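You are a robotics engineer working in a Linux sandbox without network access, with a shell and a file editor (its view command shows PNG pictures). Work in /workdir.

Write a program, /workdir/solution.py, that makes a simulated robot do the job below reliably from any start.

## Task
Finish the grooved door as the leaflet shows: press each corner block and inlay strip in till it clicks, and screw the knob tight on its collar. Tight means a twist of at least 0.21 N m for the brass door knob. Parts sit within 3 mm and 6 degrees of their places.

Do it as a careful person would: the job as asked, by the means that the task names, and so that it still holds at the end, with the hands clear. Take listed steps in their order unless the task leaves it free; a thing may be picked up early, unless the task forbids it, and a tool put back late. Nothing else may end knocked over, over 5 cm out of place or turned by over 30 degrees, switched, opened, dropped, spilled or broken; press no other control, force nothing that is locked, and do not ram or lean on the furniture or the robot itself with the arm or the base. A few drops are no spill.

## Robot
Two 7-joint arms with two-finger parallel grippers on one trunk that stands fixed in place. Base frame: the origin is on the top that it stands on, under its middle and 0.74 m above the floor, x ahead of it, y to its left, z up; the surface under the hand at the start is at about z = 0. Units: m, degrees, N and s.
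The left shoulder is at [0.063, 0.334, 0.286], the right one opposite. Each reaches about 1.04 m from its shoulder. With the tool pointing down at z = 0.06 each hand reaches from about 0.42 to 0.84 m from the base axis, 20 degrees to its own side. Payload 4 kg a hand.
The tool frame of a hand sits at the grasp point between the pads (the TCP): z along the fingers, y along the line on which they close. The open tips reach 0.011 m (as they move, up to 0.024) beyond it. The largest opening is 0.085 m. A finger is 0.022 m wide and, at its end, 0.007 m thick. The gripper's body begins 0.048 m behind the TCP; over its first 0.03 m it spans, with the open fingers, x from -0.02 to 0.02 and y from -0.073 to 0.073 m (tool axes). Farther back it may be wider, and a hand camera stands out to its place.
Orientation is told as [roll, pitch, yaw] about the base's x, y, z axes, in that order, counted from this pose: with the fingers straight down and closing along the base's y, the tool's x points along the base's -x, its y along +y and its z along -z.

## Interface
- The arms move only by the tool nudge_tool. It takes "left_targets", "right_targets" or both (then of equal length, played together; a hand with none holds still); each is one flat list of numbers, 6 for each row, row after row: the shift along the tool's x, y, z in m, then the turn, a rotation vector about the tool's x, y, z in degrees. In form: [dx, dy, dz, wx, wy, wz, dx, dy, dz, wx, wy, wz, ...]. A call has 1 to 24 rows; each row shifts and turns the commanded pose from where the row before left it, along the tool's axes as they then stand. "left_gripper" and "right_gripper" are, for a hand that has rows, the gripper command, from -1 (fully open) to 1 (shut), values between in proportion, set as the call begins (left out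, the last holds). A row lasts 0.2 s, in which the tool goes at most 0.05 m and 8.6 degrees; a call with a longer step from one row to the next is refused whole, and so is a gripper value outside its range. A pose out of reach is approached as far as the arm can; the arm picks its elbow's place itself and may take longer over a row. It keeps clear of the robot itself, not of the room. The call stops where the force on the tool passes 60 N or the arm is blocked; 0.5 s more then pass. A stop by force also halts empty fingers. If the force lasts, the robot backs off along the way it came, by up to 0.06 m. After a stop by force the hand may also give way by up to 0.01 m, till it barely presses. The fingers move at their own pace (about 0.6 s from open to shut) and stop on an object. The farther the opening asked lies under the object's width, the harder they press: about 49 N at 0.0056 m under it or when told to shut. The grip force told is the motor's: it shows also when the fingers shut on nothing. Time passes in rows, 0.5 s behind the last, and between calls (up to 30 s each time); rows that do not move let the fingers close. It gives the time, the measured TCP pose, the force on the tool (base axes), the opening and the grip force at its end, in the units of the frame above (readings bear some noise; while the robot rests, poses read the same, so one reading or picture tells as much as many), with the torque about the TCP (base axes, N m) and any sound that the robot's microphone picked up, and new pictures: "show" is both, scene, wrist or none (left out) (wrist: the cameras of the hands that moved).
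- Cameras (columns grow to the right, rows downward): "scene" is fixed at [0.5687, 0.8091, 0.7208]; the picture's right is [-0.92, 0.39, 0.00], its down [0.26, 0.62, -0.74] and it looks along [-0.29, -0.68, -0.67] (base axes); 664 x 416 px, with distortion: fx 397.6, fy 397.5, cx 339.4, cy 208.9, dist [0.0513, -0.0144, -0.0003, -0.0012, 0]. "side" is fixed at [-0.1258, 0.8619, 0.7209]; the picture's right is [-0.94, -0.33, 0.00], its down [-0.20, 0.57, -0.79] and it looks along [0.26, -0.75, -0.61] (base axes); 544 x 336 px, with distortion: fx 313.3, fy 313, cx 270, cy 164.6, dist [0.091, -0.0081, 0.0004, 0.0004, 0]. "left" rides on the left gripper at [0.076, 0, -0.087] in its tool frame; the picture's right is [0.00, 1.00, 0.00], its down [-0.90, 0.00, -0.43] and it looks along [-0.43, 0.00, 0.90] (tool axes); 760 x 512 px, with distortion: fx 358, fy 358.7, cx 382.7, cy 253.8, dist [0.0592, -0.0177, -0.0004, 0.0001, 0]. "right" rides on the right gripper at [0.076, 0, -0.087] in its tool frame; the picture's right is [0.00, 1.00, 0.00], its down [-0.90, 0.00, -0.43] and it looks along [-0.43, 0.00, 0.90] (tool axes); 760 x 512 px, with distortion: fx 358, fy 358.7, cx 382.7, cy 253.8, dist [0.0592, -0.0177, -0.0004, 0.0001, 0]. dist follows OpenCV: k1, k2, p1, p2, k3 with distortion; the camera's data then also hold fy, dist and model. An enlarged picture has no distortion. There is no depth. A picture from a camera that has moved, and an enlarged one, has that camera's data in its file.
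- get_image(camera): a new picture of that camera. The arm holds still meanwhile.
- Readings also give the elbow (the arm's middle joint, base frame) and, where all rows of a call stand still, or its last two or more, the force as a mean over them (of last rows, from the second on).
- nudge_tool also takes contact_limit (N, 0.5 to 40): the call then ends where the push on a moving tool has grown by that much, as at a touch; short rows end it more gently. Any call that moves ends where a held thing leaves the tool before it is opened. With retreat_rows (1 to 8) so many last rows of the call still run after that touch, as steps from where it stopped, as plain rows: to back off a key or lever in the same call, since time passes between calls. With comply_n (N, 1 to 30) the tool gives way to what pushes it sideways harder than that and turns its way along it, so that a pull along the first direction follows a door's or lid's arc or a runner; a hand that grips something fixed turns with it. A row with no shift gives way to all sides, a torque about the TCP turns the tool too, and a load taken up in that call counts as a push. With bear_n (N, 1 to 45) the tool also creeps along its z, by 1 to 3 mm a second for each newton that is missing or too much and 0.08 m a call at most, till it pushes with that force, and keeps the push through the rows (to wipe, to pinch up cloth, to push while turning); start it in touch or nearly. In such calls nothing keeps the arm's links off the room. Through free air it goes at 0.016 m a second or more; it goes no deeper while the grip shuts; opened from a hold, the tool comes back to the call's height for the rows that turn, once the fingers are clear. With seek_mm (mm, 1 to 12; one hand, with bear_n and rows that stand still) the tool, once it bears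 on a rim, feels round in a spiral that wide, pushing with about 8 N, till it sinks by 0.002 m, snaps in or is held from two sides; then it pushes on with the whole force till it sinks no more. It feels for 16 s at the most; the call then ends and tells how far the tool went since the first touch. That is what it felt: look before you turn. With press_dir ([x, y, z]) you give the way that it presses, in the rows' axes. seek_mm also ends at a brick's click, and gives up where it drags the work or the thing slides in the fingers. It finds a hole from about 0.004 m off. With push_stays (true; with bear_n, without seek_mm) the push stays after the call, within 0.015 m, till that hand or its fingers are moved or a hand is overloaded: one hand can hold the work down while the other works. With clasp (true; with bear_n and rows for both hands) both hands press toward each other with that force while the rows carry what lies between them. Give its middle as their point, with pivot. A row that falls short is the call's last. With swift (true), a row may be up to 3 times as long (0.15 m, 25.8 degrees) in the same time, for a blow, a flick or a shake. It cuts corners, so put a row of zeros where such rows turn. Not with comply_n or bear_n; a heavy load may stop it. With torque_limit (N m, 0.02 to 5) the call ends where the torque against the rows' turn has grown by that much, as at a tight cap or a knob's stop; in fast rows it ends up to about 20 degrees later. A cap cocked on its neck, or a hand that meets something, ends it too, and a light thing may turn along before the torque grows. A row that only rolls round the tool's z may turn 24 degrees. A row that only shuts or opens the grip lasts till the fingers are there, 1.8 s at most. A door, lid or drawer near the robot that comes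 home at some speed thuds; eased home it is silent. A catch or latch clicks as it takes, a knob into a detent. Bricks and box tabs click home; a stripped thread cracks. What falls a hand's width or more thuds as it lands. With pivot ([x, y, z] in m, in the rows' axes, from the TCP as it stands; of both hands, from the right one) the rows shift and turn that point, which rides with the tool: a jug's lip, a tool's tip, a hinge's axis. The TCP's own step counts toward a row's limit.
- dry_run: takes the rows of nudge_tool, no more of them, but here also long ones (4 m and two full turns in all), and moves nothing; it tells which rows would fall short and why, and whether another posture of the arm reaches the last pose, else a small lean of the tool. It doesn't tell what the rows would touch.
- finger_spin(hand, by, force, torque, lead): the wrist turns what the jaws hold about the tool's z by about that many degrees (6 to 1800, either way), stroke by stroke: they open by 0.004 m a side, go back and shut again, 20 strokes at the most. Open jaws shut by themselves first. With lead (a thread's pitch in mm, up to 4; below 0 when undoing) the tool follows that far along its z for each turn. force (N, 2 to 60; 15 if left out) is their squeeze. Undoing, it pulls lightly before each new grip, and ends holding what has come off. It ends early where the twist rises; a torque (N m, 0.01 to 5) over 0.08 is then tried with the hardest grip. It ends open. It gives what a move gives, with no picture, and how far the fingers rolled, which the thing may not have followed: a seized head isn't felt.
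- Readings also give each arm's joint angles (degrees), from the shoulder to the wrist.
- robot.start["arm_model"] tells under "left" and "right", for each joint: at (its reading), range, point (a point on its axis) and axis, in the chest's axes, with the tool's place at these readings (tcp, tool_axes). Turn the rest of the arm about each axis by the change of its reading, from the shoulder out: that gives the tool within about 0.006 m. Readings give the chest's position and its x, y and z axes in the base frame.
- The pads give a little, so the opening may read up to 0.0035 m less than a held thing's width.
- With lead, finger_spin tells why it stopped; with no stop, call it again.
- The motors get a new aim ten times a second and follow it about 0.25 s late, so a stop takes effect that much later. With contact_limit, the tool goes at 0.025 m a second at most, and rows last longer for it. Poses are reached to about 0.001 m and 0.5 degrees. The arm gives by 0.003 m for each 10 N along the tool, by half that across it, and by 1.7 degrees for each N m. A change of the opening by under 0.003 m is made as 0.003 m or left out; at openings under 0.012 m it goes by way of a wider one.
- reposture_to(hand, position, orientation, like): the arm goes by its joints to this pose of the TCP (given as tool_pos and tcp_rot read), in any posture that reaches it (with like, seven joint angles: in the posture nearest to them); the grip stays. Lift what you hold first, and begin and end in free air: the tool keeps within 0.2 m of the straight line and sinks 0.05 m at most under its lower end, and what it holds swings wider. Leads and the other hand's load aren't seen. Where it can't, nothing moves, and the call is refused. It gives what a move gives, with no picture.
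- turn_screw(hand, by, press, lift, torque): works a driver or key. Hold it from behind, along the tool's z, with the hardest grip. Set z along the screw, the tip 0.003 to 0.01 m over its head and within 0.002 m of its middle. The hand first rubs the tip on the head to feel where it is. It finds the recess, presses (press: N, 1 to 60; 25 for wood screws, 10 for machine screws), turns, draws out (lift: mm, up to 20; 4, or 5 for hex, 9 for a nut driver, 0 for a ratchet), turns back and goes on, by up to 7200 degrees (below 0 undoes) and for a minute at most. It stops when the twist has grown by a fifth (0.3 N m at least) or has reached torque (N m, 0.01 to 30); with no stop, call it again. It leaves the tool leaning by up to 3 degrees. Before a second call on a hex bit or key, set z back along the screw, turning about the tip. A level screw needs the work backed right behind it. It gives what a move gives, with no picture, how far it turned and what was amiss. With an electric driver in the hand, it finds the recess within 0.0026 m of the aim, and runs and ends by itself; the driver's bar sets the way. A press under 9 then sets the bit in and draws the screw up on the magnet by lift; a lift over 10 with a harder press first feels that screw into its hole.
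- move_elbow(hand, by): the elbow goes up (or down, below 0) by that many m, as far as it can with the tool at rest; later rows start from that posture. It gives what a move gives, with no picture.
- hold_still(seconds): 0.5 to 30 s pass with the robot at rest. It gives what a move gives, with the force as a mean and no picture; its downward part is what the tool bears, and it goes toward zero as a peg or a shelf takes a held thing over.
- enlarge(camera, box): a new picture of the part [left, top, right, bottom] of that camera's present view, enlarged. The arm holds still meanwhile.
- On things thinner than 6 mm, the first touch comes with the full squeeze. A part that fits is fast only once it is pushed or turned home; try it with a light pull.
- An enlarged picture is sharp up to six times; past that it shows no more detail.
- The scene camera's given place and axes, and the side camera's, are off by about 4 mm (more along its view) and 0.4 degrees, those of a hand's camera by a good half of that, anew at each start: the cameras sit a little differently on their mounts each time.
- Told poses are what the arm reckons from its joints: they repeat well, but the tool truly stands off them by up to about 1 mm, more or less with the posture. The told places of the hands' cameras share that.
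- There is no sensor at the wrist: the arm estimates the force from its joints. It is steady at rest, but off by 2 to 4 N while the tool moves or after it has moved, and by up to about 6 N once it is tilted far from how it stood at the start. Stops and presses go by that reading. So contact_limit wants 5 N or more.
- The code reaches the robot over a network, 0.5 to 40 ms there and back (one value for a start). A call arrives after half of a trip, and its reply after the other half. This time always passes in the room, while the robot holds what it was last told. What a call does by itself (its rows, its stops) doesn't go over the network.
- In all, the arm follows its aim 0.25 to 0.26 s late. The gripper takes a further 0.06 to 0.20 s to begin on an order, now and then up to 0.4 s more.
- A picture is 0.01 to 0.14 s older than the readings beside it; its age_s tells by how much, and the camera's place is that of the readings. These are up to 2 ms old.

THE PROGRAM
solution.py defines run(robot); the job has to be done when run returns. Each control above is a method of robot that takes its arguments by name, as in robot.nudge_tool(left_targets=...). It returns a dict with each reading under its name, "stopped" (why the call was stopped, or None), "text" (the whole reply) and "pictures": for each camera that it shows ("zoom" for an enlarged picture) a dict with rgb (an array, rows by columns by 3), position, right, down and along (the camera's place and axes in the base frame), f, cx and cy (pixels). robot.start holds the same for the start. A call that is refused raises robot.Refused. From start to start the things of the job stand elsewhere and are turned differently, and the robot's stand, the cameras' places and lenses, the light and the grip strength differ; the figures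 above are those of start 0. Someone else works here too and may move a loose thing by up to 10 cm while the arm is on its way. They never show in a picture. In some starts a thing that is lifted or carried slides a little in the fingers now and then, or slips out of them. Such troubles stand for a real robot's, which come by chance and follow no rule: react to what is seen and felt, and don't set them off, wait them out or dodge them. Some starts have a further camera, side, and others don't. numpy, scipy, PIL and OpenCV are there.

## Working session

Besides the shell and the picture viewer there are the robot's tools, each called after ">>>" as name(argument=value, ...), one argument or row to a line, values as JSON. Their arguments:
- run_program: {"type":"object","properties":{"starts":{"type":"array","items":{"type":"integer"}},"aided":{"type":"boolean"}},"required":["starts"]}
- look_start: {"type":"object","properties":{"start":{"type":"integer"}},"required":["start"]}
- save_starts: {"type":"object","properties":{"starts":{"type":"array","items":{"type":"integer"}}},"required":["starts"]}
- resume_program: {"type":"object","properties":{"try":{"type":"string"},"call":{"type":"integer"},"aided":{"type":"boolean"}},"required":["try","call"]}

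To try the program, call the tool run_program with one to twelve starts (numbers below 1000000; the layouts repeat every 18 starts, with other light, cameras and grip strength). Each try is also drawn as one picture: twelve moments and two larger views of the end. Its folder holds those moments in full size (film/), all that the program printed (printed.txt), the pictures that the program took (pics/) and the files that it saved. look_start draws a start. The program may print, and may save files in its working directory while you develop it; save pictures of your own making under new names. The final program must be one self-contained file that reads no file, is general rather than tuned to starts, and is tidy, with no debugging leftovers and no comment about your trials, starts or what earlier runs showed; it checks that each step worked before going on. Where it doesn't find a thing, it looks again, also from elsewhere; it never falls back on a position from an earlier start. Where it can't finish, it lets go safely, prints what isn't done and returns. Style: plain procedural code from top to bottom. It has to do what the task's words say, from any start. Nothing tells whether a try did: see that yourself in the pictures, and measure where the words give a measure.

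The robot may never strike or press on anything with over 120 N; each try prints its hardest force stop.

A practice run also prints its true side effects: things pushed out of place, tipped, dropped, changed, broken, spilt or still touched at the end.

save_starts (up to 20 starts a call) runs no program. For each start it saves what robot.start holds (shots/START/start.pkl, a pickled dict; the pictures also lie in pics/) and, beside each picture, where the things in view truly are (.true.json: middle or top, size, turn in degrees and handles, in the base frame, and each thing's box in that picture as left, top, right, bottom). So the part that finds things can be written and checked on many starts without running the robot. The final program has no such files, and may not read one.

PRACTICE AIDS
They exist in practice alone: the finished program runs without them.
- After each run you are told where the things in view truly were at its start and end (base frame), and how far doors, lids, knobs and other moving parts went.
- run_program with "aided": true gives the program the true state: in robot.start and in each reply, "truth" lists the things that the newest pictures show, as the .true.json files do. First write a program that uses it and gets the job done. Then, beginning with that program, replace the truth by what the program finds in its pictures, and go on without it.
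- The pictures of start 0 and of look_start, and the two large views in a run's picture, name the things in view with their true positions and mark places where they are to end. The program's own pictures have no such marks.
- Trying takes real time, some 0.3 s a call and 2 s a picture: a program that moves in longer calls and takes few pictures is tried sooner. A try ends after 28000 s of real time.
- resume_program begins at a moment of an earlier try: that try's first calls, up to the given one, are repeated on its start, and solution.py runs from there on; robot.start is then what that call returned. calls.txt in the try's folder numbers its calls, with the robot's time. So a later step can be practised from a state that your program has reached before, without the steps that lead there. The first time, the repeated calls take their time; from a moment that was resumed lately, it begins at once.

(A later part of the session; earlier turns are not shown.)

```bash
cd /workdir && wc -l dev/src/*.py && cat dev/build.sh
```

```text
   27 dev/src/00_head.py
  119 dev/src/10_geometry.py
   80 dev/src/20_things.py
  275 dev/src/30_arms.py
  186 dev/src/40_motion.py
  189 dev/src/50_vision.py
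  163 dev/src/52_finding.py
  211 dev/src/55_looking.py
  336 dev/src/60_grasping.py
  132 dev/src/70_seating.py
   72 dev/src/80_knob.py
  101 dev/src/90_run.py
 1891 total
#!/bin/bash
# build.sh            -> final solution.py ; build.sh dev [extra.py..] -> with hooks
cd /workdir
if [ -z "$1" ]; then cat dev/src/*.py > solution.py; else shift; (echo "import os; os.environ['OPENBLAS_NUM_THREADS']=os.environ['OMP_NUM_THREADS']='1'"; cat dev/src/*.py dev/hooks.py "$@") > solution.py; fi
python3 -m py_compile solution.py && wc -l solution.py; python3 -m pyflakes solution.py 2>/dev/null
```

```bash
cd /workdir/dev/src && cat 00_head.py 10_geometry.py 20_things.py 30_arms.py
```

```text
"""Finish the grooved door: corner blocks, inlay strips, collar and knob, in the leaflet's order.

Lengths are in metres, angles in degrees and forces in newtons. A pose is a 4x4 matrix in the base frame.
A part's own frame has its origin in the middle of its underside, z up through its head and x along its length.
"""
from itertools import combinations, product
from types import SimpleNamespace

import cv2
import numpy as np
from numpy.linalg import inv, norm
from scipy.spatial import ConvexHull
from scipy.spatial.distance import cdist
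from scipy.spatial.transform import Rotation

HANDS = ("left", "right")
OTHER = {"left": "right", "right": "left"}
X, Y, Z = np.eye(3)

# What the robot knows at the moment; run() fills it.
S = SimpleNamespace()


class Trouble(Exception):
    """A step did not work out; the caller looks again and tries anew."""


# ---------------------------------------------------------------- geometry

def shift(x=0.0, y=0.0, z=0.0):
    pose = np.eye(4)
    pose[:3, 3] = x, y, z
    return pose


def turn(axis, degrees):
    pose = np.eye(4)
    pose[:3, :3] = Rotation.from_rotvec(np.asarray(axis) * degrees, degrees=True).as_matrix()
    return pose


def twist(step):
    """The pose that a shift and a rotation vector lead to."""
    return shift(*step[:3]) @ turn(np.asarray(step[3:]), 1.0)


def step_between(start, end):
    """The shift and rotation vector from one pose to another, in the axes of the first."""
    change = inv(start) @ end
    return np.r_[change[:3, 3], Rotation.from_matrix(change[:3, :3]).as_rotvec(degrees=True)]


def place(pose, points):
    return np.asarray(points) @ pose[:3, :3].T + pose[:3, 3]


def lean(axis):
    """Angle between a direction and straight up."""
    return np.degrees(np.arccos(np.clip(axis[2], -1, 1)))


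def heading(axis):
    return np.degrees(np.arctan2(axis[1], axis[0]))


def stack(*levels):
    """Corners of a solid given as rectangles (z, half length, half width)."""
    return np.array([(sx * hx, sy * hy, z) for z, hx, hy in levels for sx in (-1, 1) for sy in (-1, 1)])


def lathe(*levels, sides=24):
    """Corners of a solid given as circles (z, radius)."""
    angles = np.arange(sides) * 2 * np.pi / sides
    return np.array([(r * np.cos(a), r * np.sin(a), z) for z, r in levels for a in angles])


def box(xs, ys, zs):
    return np.array(list(product(xs, ys, zs)), float)


def solid(corners):
    """The bounding planes of a convex solid, as rows (outward normal, offset)."""
    planes = ConvexHull(corners).equations
    repeated = np.triu(np.abs(planes[:, None] - planes).max(2) < 1e-6, 1).any(0)
    return planes[~repeated]


def moved(pose, solids):
    return [planes @ inv(pose) for planes in solids]


def distance_to(solids, points):
    """Distance from each point to the nearest solid, never too large, and below zero inside."""
    nearest = np.full(points.shape[:-1], np.inf)
    for planes in solids:
        nearest = np.minimum(nearest, (points @ planes[:, :3].T + planes[:, 3]).max(-1))
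    return nearest


def hidden(solids, points, eye, margin=0.0):
    """Which points a solid, grown by the margin, hides from the eye."""
    result = np.zeros(len(points), bool)
    for planes in solids:
        at_point = points @ planes[:, :3].T + planes[:, 3] - margin
        at_eye = planes[:, :3] @ eye + planes[:, 3] - margin
        crossing = at_point / (at_point - at_eye + 1e-12)
        enters = np.where(at_point > 0, np.where(at_eye > 0, 2.0, crossing), 0.0).max(1)
        leaves = np.where((at_point <= 0) & (at_eye > 0), crossing, 1.0).min(1)
        result |= enters < leaves
    return result


def make_shape(*pieces, lines=(), spacing=0.0015, most=12):
    """A thing made of convex pieces and of lines on upward faces, with sample points along its edges."""
    solids = [solid(corners) for corners in pieces]
    edges = [(np.array(a, float), np.array(b, float), Z, Z) for a, b in lines]
    for corners, planes in zip(pieces, solids):
        touching = np.abs(corners @ planes[:, :3].T + planes[:, 3]) < 1e-7
        for i, j in combinations(range(len(planes)), 2):
            ends = corners[touching[:, i] & touching[:, j]]
            if len(ends) == 2:
                edges.append((ends[0], ends[1], planes[i, :3], planes[j, :3]))
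    samples = []
    for a, b, face, next_face in edges:
        count = int(np.clip(norm(b - a) / spacing, 1, most))
        if 0.9 < face @ next_face < 0.9999:
            count = min(count, 3)
        samples += [(a + (b - a) * (k + 0.5) / count, (b - a) / norm(b - a), face, next_face) for k in range(count)]
    points, tangents, faces, next_faces = np.array(samples).transpose(1, 0, 2)
    bend = (faces * next_faces).sum(1)
    corners = np.vstack(pieces) if pieces else points
    return SimpleNamespace(pieces=pieces, solids=solids, points=points, tangents=tangents, faces=faces,
                           next_faces=next_faces, smooth=(bend > 0.9) & (bend < 0.9999), corners=corners,
                           middle=(corners.min(0) + corners.max(0)) / 2)


def rectangle(x, y, z, hx, hy):
    corners = [(x - hx, y - hy, z), (x + hx, y - hy, z), (x + hx, y + hy, z), (x - hx, y + hy, z)]
    return list(zip(corners, corners[1:] + corners[:1]))


def circle(z, radius):
    corners = lathe((z, radius), sides=12)
    return list(zip(corners, np.roll(corners, 1, 0)))


# ---------------------------------------------------------------- the things of the job

TENON = 0.006
HEAD_TOP = 0.016
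DOOR_TOP = 0.018
BOARD_TOP = 0.012
STUD_TOP = 0.036
STRIP_LENGTH = {"long strip": 0.215, "short strip": 0.111, "brass strip": 0.150}


def inlay_shape(hx, hy, tenon_x, tenon_y):
    """A chamfered head on a chamfered tenon or tongue."""
    head = stack((TENON, hx, hy), (0.014, hx, hy), (HEAD_TOP, hx - 0.002, hy - 0.002))
    tenon = stack((0, tenon_x - 0.0015, tenon_y - 0.0015), (0.0015, tenon_x, tenon_y), (TENON, tenon_x, tenon_y))
    return make_shape(head, tenon)


SHAPES = {kind: inlay_shape(length / 2, 0.006, length / 2 - 0.002, 0.0025) for kind, length in STRIP_LENGTH.items()}
SHAPES["block"] = inlay_shape(0.012, 0.012, 0.005, 0.005)
SHAPES["collar"] = make_shape(lathe((0, 0.017), (0.008, 0.017)), lines=circle(0.008, 0.0034))
SHAPES["knob"] = make_shape(lathe((0.016, 0.015), (0.026, 0.015), (0.030, 0.011)), lathe((0, 0.008), (0.016, 0.008)))

# Where the parts belong, in the leaflet's order, in the door's frame (on the table under its middle, stud towards -y).
SEATS = ([("block", shift(x, y, DOOR_TOP - TENON)) for y in (-0.12, 0.12) for x in (0.068, -0.068)]
         + [("long strip", shift(x, 0, DOOR_TOP - TENON) @ turn(Z, 90)) for x in (0.068, -0.068)]
         + [("short strip", shift(0, y, DOOR_TOP - TENON)) for y in (-0.12, 0.12)]
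         + [("brass strip", shift(0, 0, DOOR_TOP - TENON) @ turn(Z, 90)),
            ("collar", shift(0, -0.16, DOOR_TOP)), ("knob", shift(0, -0.16, DOOR_TOP + 0.008))])

DOOR_LINES = sum([rectangle(0, 0, DOOR_TOP, 0.108, 0.19), rectangle(0, 0, DOOR_TOP, 0.0027, 0.0732)]
                 + [rectangle(x, y, DOOR_TOP, 0.0052, 0.0052) for x in (-0.068, 0.068) for y in (-0.12, 0.12)]
                 + [rectangle(x, 0, DOOR_TOP, 0.0027, 0.1057) for x in (-0.068, 0.068)]
                 + [rectangle(0, y, DOOR_TOP, 0.0537, 0.0027) for y in (-0.12, 0.12)], [])
DOOR = make_shape(lines=DOOR_LINES, spacing=0.003, most=30)
DOOR_SLAB = solid(stack((0, 0.108, 0.19), (DOOR_TOP, 0.108, 0.19)))
CLEATS = [solid(stack((0, 0.124, 0.058), (0.014, 0.124, 0.058))), solid(stack((0, 0.041, 0.206), (0.014, 0.041, 0.206)))]
STUD = solid(lathe((DOOR_TOP, 0.0033), (STUD_TOP, 0.0033), sides=8) + [0, -0.16, 0])
TABLE_X, TABLE_Y = (-0.38, 0.42), (-0.625, 0.625)
TABLE_TOP = np.array([[0, 0, 1.0, 0]])
WALLS = [np.array([[-1.0, 0, 0, TABLE_X[1] + 0.01]]), np.array([[0, 1.0, 0, -TABLE_Y[0] + 0.01]])]

BOARDS = {"short board": make_shape(stack((0, 0.1275, 0.0525), (BOARD_TOP, 0.1275, 0.0525)), spacing=0.005, most=30),
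          "long board": make_shape(stack((0, 0.115, 0.065), (BOARD_TOP, 0.115, 0.065)), spacing=0.005, most=30)}

# The leaflet leans back from its lower edge; its frame lies under the middle of that edge.
LEAFLET_FACE = np.array([(0, -0.21, 0.003), (0, 0.21, 0.003), (0.151, 0.21, 0.265), (0.151, -0.21, 0.265)])
LEAFLET = make_shape(lines=list(zip(LEAFLET_FACE, np.roll(LEAFLET_FACE, 1, 0))), spacing=0.005, most=40)
LEAFLET_SIDES = make_shape(lines=[LEAFLET_FACE[1:3], LEAFLET_FACE[::3]], spacing=0.005, most=40)
LEAFLET_BODY = solid(np.vstack([LEAFLET_FACE, LEAFLET_FACE[2:] + [0.008, 0, 0], box((0, 0.195), (-0.21, 0.21), [0])]))
LEAFLET_ZONE = solid(np.vstack([LEAFLET_FACE * [1, 1.8, 1], box((0, 0.4), (-0.38, 0.38), [0])]) + [0.12, 0, 0])

# The camera mast between the arms, in the base frame.
MAST = [solid(lathe((0, 0.053), (0.085, 0.053), sides=12)),
        solid(box((-0.12, 0.079), (-0.028, 0.028), (0.075, 0.105))),
        solid(np.vstack([lathe((0.1, 0.022), sides=8), lathe((0.74, 0.028), sides=8) + [-0.165, 0, 0]])),
        solid(box((-0.2, -0.03), (-0.06, 0.06), (0.72, 0.95)))]

PAD_HALF_WIDTH = 0.011
PAD_LENGTH = 0.0375
WIDEST = 0.0852
CAMERA_MOUNT = shift(0.076, 0, -0.087) @ turn(Y, -25.5) @ turn(Z, 90)


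def tip_depth(opening):
    """How far the finger tips reach beyond the TCP."""
    return np.sqrt(0.0575 ** 2 - (opening / 2 - 0.0055) ** 2) - 0.033


def finger_pieces(opening):
    """Corners of both fingers' pads, then of their backs and links, and of the palm, in the tool frame."""
    a, tip = opening / 2, tip_depth(opening)
    pad = box((-PAD_HALF_WIDTH, PAD_HALF_WIDTH), (a, a + 0.007), (tip - PAD_LENGTH, tip))
    back = [(0.009, a + 0.007, tip - 0.004), (0.009, a + 0.013, tip - 0.009), (0.009, a + 0.016, tip - 0.04),
            (0.009, a + 0.007, tip - 0.04)]
    link = [(0.0135, a, tip - 0.039), (0.0135, a + 0.028, tip - 0.036), (0.0135, a + 0.035, tip - 0.045),
            (0.02, a, tip - 0.062), (0.02, 0.065 + a / 4, -0.064), (0.02, 0.005, -0.09), (0.02, 0.05 + a / 2, -0.095)]
    finger = [pad] + [np.vstack([piece, np.array(piece) * [-1, 1, 1]]) for piece in (back, link)]
    return [piece * [1, side, 1] for piece in finger for side in (1, -1)] + [box((-0.02, 0.02), (-0.04, 0.04), (-0.1, -0.046))]


# ---------------------------------------------------------------- the arms: reach and clearance

DOWN = turn(Y, 180)
SWIVELS = np.arange(-75, 76, 15.0)
TRAVEL_FLOOR = TABLE_TOP - [0, 0, 0, 0.04]
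NO_SPHERES = np.zeros((0, 4))

# Spheres round the links, as (joint, next joint, share of the way, radius), and round the hand, as (x, y, z, radius).
LINK_SPHERES = np.array([(0, 1, s, 0.05) for s in (-1.0, -0.6, -0.2, 0.2, 0.6, 1.0)]
                        + [(1, 3, s, 0.052) for s in np.linspace(0.12, 1, 8)]
                        + [(3, 5, s, 0.047) for s in np.linspace(0.17, 1, 6)]
                        + [(5, 6, s, 0.044) for s in (0.25, 0.5, 0.75, 1.0)])
TRUNK_SPHERES = 12
HAND_SPHERES = np.array([(0, 0, -0.118, 0.042), (0.083, 0, -0.097, 0.025), (-0.04, 0, -0.1, 0.028),
                         (0.058, -0.025, -0.151, 0.028), (0.058, 0.025, -0.151, 0.028),
                         (0, -0.047, -0.07, 0.028), (0, 0, -0.072, 0.029), (0, 0.047, -0.07, 0.028)])


def read_arm(start, hand):
    """The arm with all joints at zero, where it stands straight up and its axes are z and y in turn."""
    model = start["arm_model"][hand]
    points = np.array(model["point"] + [model["tcp"]]) + start["chest position"]
    axes = np.vstack([model["axis"], model["tool_axes"]])
    for joint, angle in enumerate(model["at"]):
        back = turn(axes[joint] / norm(axes[joint]), -angle)
        points[joint + 1:] = place(back, points[joint + 1:] - points[joint]) + points[joint]
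        axes[joint + 1:] = place(back, axes[joint + 1:])
    limits = np.array(model["range"], float) + np.outer([5, 5, 5, 2, 5, 4, 8], [1, -1])
    limits[[3, 5], 0] = 14, 12
    return SimpleNamespace(points=points, signs=np.round(axes[:7].sum(1)), tool=np.round(axes[7:].T), limits=limits)


def spin(axis, radians):
    return Rotation.from_rotvec(np.outer(np.nan_to_num(radians), axis)).as_matrix()


def forward(hand, joints):
    """The joints' places and the tool's pose for each row of joint angles."""
    arm = S.arms[hand]
    angles = np.radians(np.atleast_2d(joints)) * arm.signs
    points, axes = [np.tile(arm.points[0], (len(angles), 1))], np.eye(3)
    for joint in range(7):
        axes = axes @ spin(Y if joint % 2 else Z, angles[:, joint])
        points.append(points[-1] + axes @ (arm.points[joint + 1] - arm.points[joint]))
    tools = np.tile(np.eye(4), (len(angles), 1, 1))
    tools[:, :3, :3], tools[:, :3, 3] = axes @ arm.tool, points[-1]
    return np.stack(points, 1), tools


def inverse(hand, pose):
    """Joint angles with the elbow up for each swivel of the third joint; NaN where that is out of reach."""
    arm = S.arms[hand]
    points = arm.points
    upper, fore, wrist_to_tool = np.diff(points[[1, 3, 5, 7], 2])
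    out, back = np.diff(points[[0, 2, 5], 1])
    wrist = pose[:3, 3] - wrist_to_tool * pose[:3, 2] - [*points[0, :2], points[1, 2]]
    a3 = np.radians(SWIVELS) * arm.signs[2]
    cosine, sine = 2 * upper * fore, 2 * out * fore * np.sin(a3)
    rest = wrist @ wrist - out ** 2 - back ** 2 - upper ** 2 - fore ** 2 - 2 * out * back * np.cos(a3)
    with np.errstate(invalid="ignore"):
        a4 = np.arctan2(sine, cosine) + np.arccos(rest / np.hypot(cosine, sine))
        ahead = fore * np.sin(a4) * np.cos(a3) - back * np.sin(a3)
        aside = out + fore * np.sin(a4) * np.sin(a3) + back * np.cos(a3)
        radial = np.sqrt(wrist[0] ** 2 + wrist[1] ** 2 - aside ** 2)
    a2 = np.arctan2(radial, wrist[2]) - np.arctan2(ahead, upper + fore * np.cos(a4))
    a1 = np.arctan2(wrist[1], wrist[0]) - np.arctan2(aside, radial)
    left = (spin(Z, a1) @ spin(Y, a2) @ spin(Z, a3) @ spin(Y, a4)).transpose(0, 2, 1) @ pose[:3, :3] @ arm.tool.T
    a5, a7 = np.arctan2(left[:, 1, 2], left[:, 0, 2]), np.arctan2(left[:, 2, 1], -left[:, 2, 0])
    a6 = np.arccos(np.clip(left[:, 2, 2], -1, 1))
    joints = (np.degrees(np.stack([a1, a2, a3, a4, a5, a6, a7], 1)) * arm.signs + 180) % 360 - 180
    joints[~((joints >= arm.limits[:, 0]) & (joints <= arm.limits[:, 1])).all(1)] = np.nan
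    return joints


def follow(hand, joints, poses):
    """The postures that the arm takes when its tool is led through close poses: it turns its joints as little as it can."""
    postures = []
    for pose in poses:
        for share in (0.5, 1.0):
            tools = forward(hand, joints + np.eye(8, 7, -1) * 0.01)[1]
            changes = inv(tools[0]) @ tools[1:]
            jacobian = np.c_[changes[:, :3, 3], np.degrees(changes[:, [2, 0, 1], [1, 2, 0]])].T / 0.01
            joints = joints + share * np.linalg.pinv(jacobian) @ step_between(tools[0], pose)
        postures.append(joints)
    return np.array(postures)


def poses_through(start, poses, stride=0.048):
    """Poses a row apart that lead from the start through the given ones in straight lines."""
    result = []
    for pose in poses:
        step = step_between(start, pose)
        count = max(1, int(np.ceil(max(norm(step[:3]) / stride, norm(step[3:]) / 8.4))))
        result += [start @ twist(step * (k + 1) / count) for k in range(count)]
        start = pose
    return result


def spheres(hand, joints, extra=NO_SPHERES):
    """Centres and radii of the spheres round an arm, its hand, and extra spheres in the tool frame."""
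    points, tools = forward(hand, joints)
    first, second = LINK_SPHERES[:, :2].astype(int).T
    links = points[:, first] + (points[:, second] - points[:, first]) * LINK_SPHERES[:, 2:3]
    local = np.vstack([HAND_SPHERES, extra])
    carried = local[:, :3] @ tools[:, :3, :3].transpose(0, 2, 1) + tools[:, None, :3, 3]
    return np.concatenate([links, carried], 1), np.r_[LINK_SPHERES[:, 3], local[:, 3]]


def finger_spheres(opening, load=None):
    """Spheres round the fingers and the part that they hold."""
    a, tip = opening / 2, tip_depth(opening)
    result = [(0, side * (a + out), tip - back, radius) for side in (-1, 1)
              for out, back, radius in ((0.004, 0.008, 0.014), (0.006, 0.027, 0.015), (0.016, 0.048, 0.022))]
    if load:
        half = STRIP_LENGTH.get(load.kind, 0) / 2
        along = SHAPES[load.kind].middle + np.outer(np.linspace(-half, half, 1 + int(half / 0.011)), X)
        result += [(*point, 0.011 if half else 0.02) for point in place(load.grip, along)]
    return np.array(result)


def finger_points(opening):
    """Points on the fingers' outsides, in the tool frame, for close work."""
    profile = [(0, 0), (0, 0.004), (0, 0.009), (0, 0.015), (0.0035, 0), (0.0068, 0), (0.0075, 0.004), (0.0125, 0.009),
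               (0.0135, 0.015), (0.0145, 0.023), (0.016, 0.033), (0.028, 0.036), (0.035, 0.045)]
    return np.array([(x * (PAD_HALF_WIDTH if out < 0.008 or back > 0.035 else 0.009), side * (opening / 2 + out),
                      tip_depth(opening) - back) for x in np.linspace(-1, 1, 7) for out, back in profile for side in (-1, 1)])


def tall_things():
    return MAST + S.leaflet + moved(S.door, WALLS)


def trunks():
    return [solid(lathe((0, 0.048), (0.3, 0.048), sides=12) + S.arms[hand].points[0] * [1, 1, 0]) for hand in HANDS]


def board_solids():
    return [planes for board in S.boards for planes in moved(board.pose, BOARDS[board.kind].solids)]


def seated_parts():
    return [SimpleNamespace(kind=kind, pose=S.door @ seat) for kind, seat in SEATS[:S.done]]


def solids_of(parts):
    return [planes for part in parts for planes in moved(part.pose, SHAPES[part.kind].solids)]


def things_near(point, but=None, reach=0.2):
    """The solids near a place that fingers have to keep off."""
    solids = [TABLE_TOP] + moved(S.door, [DOOR_SLAB, STUD] + CLEATS) + board_solids() + tall_things() + trunks()
    solids += solids_of(part for part in S.loose + seated_parts() if part is not but)
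    return [planes for planes in solids if distance_to([planes], point[None])[0] < reach]


def hand_fits(tool, solids):
    """Whether the hand's body and camera keep off the solids."""
    return (distance_to(solids, place(tool, HAND_SPHERES[:, :3])) - HAND_SPHERES[:, 3]).min() > 0.005


def arm_solids(hand):
    """Rough solids round an arm and its hand, for telling what they hide from a camera."""
    points = forward(hand, joints_of(hand))[0][0]
    ends = [points[0] * [1, 1, 0], points[1], points[3], points[5], points[7] + (points[6] - points[7]) * 0.6]
    ball = lathe((-0.055, 0.03), (-0.02, 0.06), (0.02, 0.06), (0.055, 0.03), sides=6)
    fingers = moved(tool_pose(hand), [solid(piece) for piece in finger_pieces(opening_of(hand))])
    return [solid(np.vstack([a + ball, b + ball])) for a, b in zip(ends, ends[1:])] + fingers


def clearance(hand, joints, extra=NO_SPHERES, floor=TABLE_TOP, beside=None):
    """For each row of joint angles, the least gap between the arm and tall things, the floor, itself and the other arm.

    The other arm is taken as it stands, or in the posture given as beside.
    """
    centres, radii = spheres(hand, joints, extra)
    other = OTHER[hand]
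    if beside:
        theirs, their_radii = spheres(other, beside.joints, finger_spheres(0.016))
    else:
        theirs, their_radii = spheres(other, joints_of(other), finger_spheres(opening_of(other), S.load[other]))
    gaps = distance_to(tall_things() + [floor], centres[:, 6:]) - radii[6:]
    between = cdist(centres[:, 6:].reshape(-1, 3), theirs[0]) - their_radii
    outer = len(LINK_SPHERES) - 4
    within = (norm(centres[:, outer:, None] - centres[:, None, :TRUNK_SPHERES], axis=-1)
              - radii[outer:, None] - radii[:TRUNK_SPHERES])
    return np.minimum(np.minimum(gaps, between.min(1).reshape(gaps.shape) - radii[6:]).min(1), within.min((1, 2)))


def best_posture(hand, poses, extra=NO_SPHERES, floor=TABLE_TOP, beside=None):
    """The easiest posture that carries the tool through all the poses, with its cost; None if there is none.

    The other arm is taken to be parked, or in the posture given as beside.
    """
    joints = np.array([inverse(hand, pose) for pose in poses])
    usable = (np.abs(np.diff(joints, axis=0, prepend=joints[:1])) < 90).all((0, 2))
    if not usable.any():
        return None
    joints = joints[:, usable]
    gap = clearance(hand, joints.reshape(-1, 7), extra, floor, beside or S.parking[OTHER[hand]]).reshape(len(poses), -1).min(0)
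    limits = S.arms[hand].limits
    room = np.minimum(joints - limits[:, 0], limits[:, 1] - joints).min(0)
    cost = (np.maximum(0, 1 - room / [20, 20, 20, 8, 20, 15, 20]).sum(1) + (joints[0, :, 2] / 60) ** 2
            + 2 * np.maximum(0, 1 - gap / 0.03) + np.abs(joints[0] - joints_of(hand)).max(1) / 250)
    cost[gap < 0.008] = np.inf
    best = cost.argmin()
    if np.isfinite(cost[best]):
        return SimpleNamespace(hand=hand, joints=joints[0, best], cost=cost[best], poses=poses, gap=gap[best])


def cheapest(choices):
    return min(filter(None, choices), key=lambda choice: choice.cost, default=None)


def joint_line(start, end, degrees=2.5):
    return np.linspace(start, end, 2 + int(np.abs(end - start).max() / degrees))


def off_table(points):
    """How far points lie outside the part of the table from which a fallen thing can be picked up."""
    x, y, _ = place(inv(S.door), points).T
    behind_leaflet = 0.015 - distance_to(S.leaflet, points * [1, 1, 0] + [-0.12, 0, 0.001])
    return np.max([TABLE_X[0] - x, x - TABLE_X[1], TABLE_Y[0] - y, y - TABLE_Y[1], behind_leaflet - 0.04], axis=0)


def passage_check(hand, goal):
    """A test whether postures on the way to the goal leave enough room; less will do close to a narrow start or goal."""
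    extra = finger_spheres(opening_of(hand), S.load[hand])
    ends = np.array([joints_of(hand), goal])
    end_gaps = clearance(hand, ends, extra, TRAVEL_FLOOR) - 0.003
    end_places = forward(hand, ends)[0][:, -1]

    def leaves_room(postures):
        places = forward(hand, postures)[0][:, -1]
        from_ends = norm(places[:, None] - end_places, axis=-1)
        if S.load[hand] and (off_table(places) > np.maximum(off_table(end_places).max() + 0.01, -0.04)).any():
            return False
        needed = np.minimum(0.025, (end_gaps + 0.15 * from_ends).min(1))
        return (clearance(hand, postures, extra, TRAVEL_FLOOR) >= needed).all()

    return leaves_room


def plan_route(hand, goal):
    """Postures to go through, by straight lines in the joints, that keep the arm and its load clear of everything."""
    start, leaves_room = joints_of(hand), passage_check(hand, goal)

    def is_clear(a, b):
        return leaves_room(joint_line(a, b))

    def branch_to(via, tree):
        nearest = sorted(tree[1:], key=lambda path: np.abs(path[-1] - via).sum())[:2]
        return next((path + [via] for path in tree[:1] + nearest if is_clear(path[-1], via)), None)

    if is_clear(start, goal):
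        return [goal]
    trees, routes = ([[start]], [[goal]]), []
    for attempt in range(1500):
        spread = S.random.uniform(4, min(50, 10 + attempt / 8)) * np.array([1, 1, 0.2, 1, 0.5, 0.7, 1])
        tree = min(trees, key=len)
        around = tree[S.random.integers(len(tree))][-1] if attempt % 2 else start + (goal - start) * S.random.random()
        via = np.clip(S.random.normal(around, spread), *S.arms[hand].limits.T)
        if not leaves_room(via):
            continue
        outward, inward = (branch_to(via, tree) for tree in trees)
        if outward and inward:
            routes.append(outward + inward[-2::-1])
        elif outward or inward:
            trees[inward is not None].append(outward or inward)
        if len(routes) >= 8:
            break
    if not routes:
        raise Trouble("no clear way for the %s arm" % hand)
    return min(routes, key=lambda route: np.abs(np.diff(route, axis=0)).sum())[1:]
```

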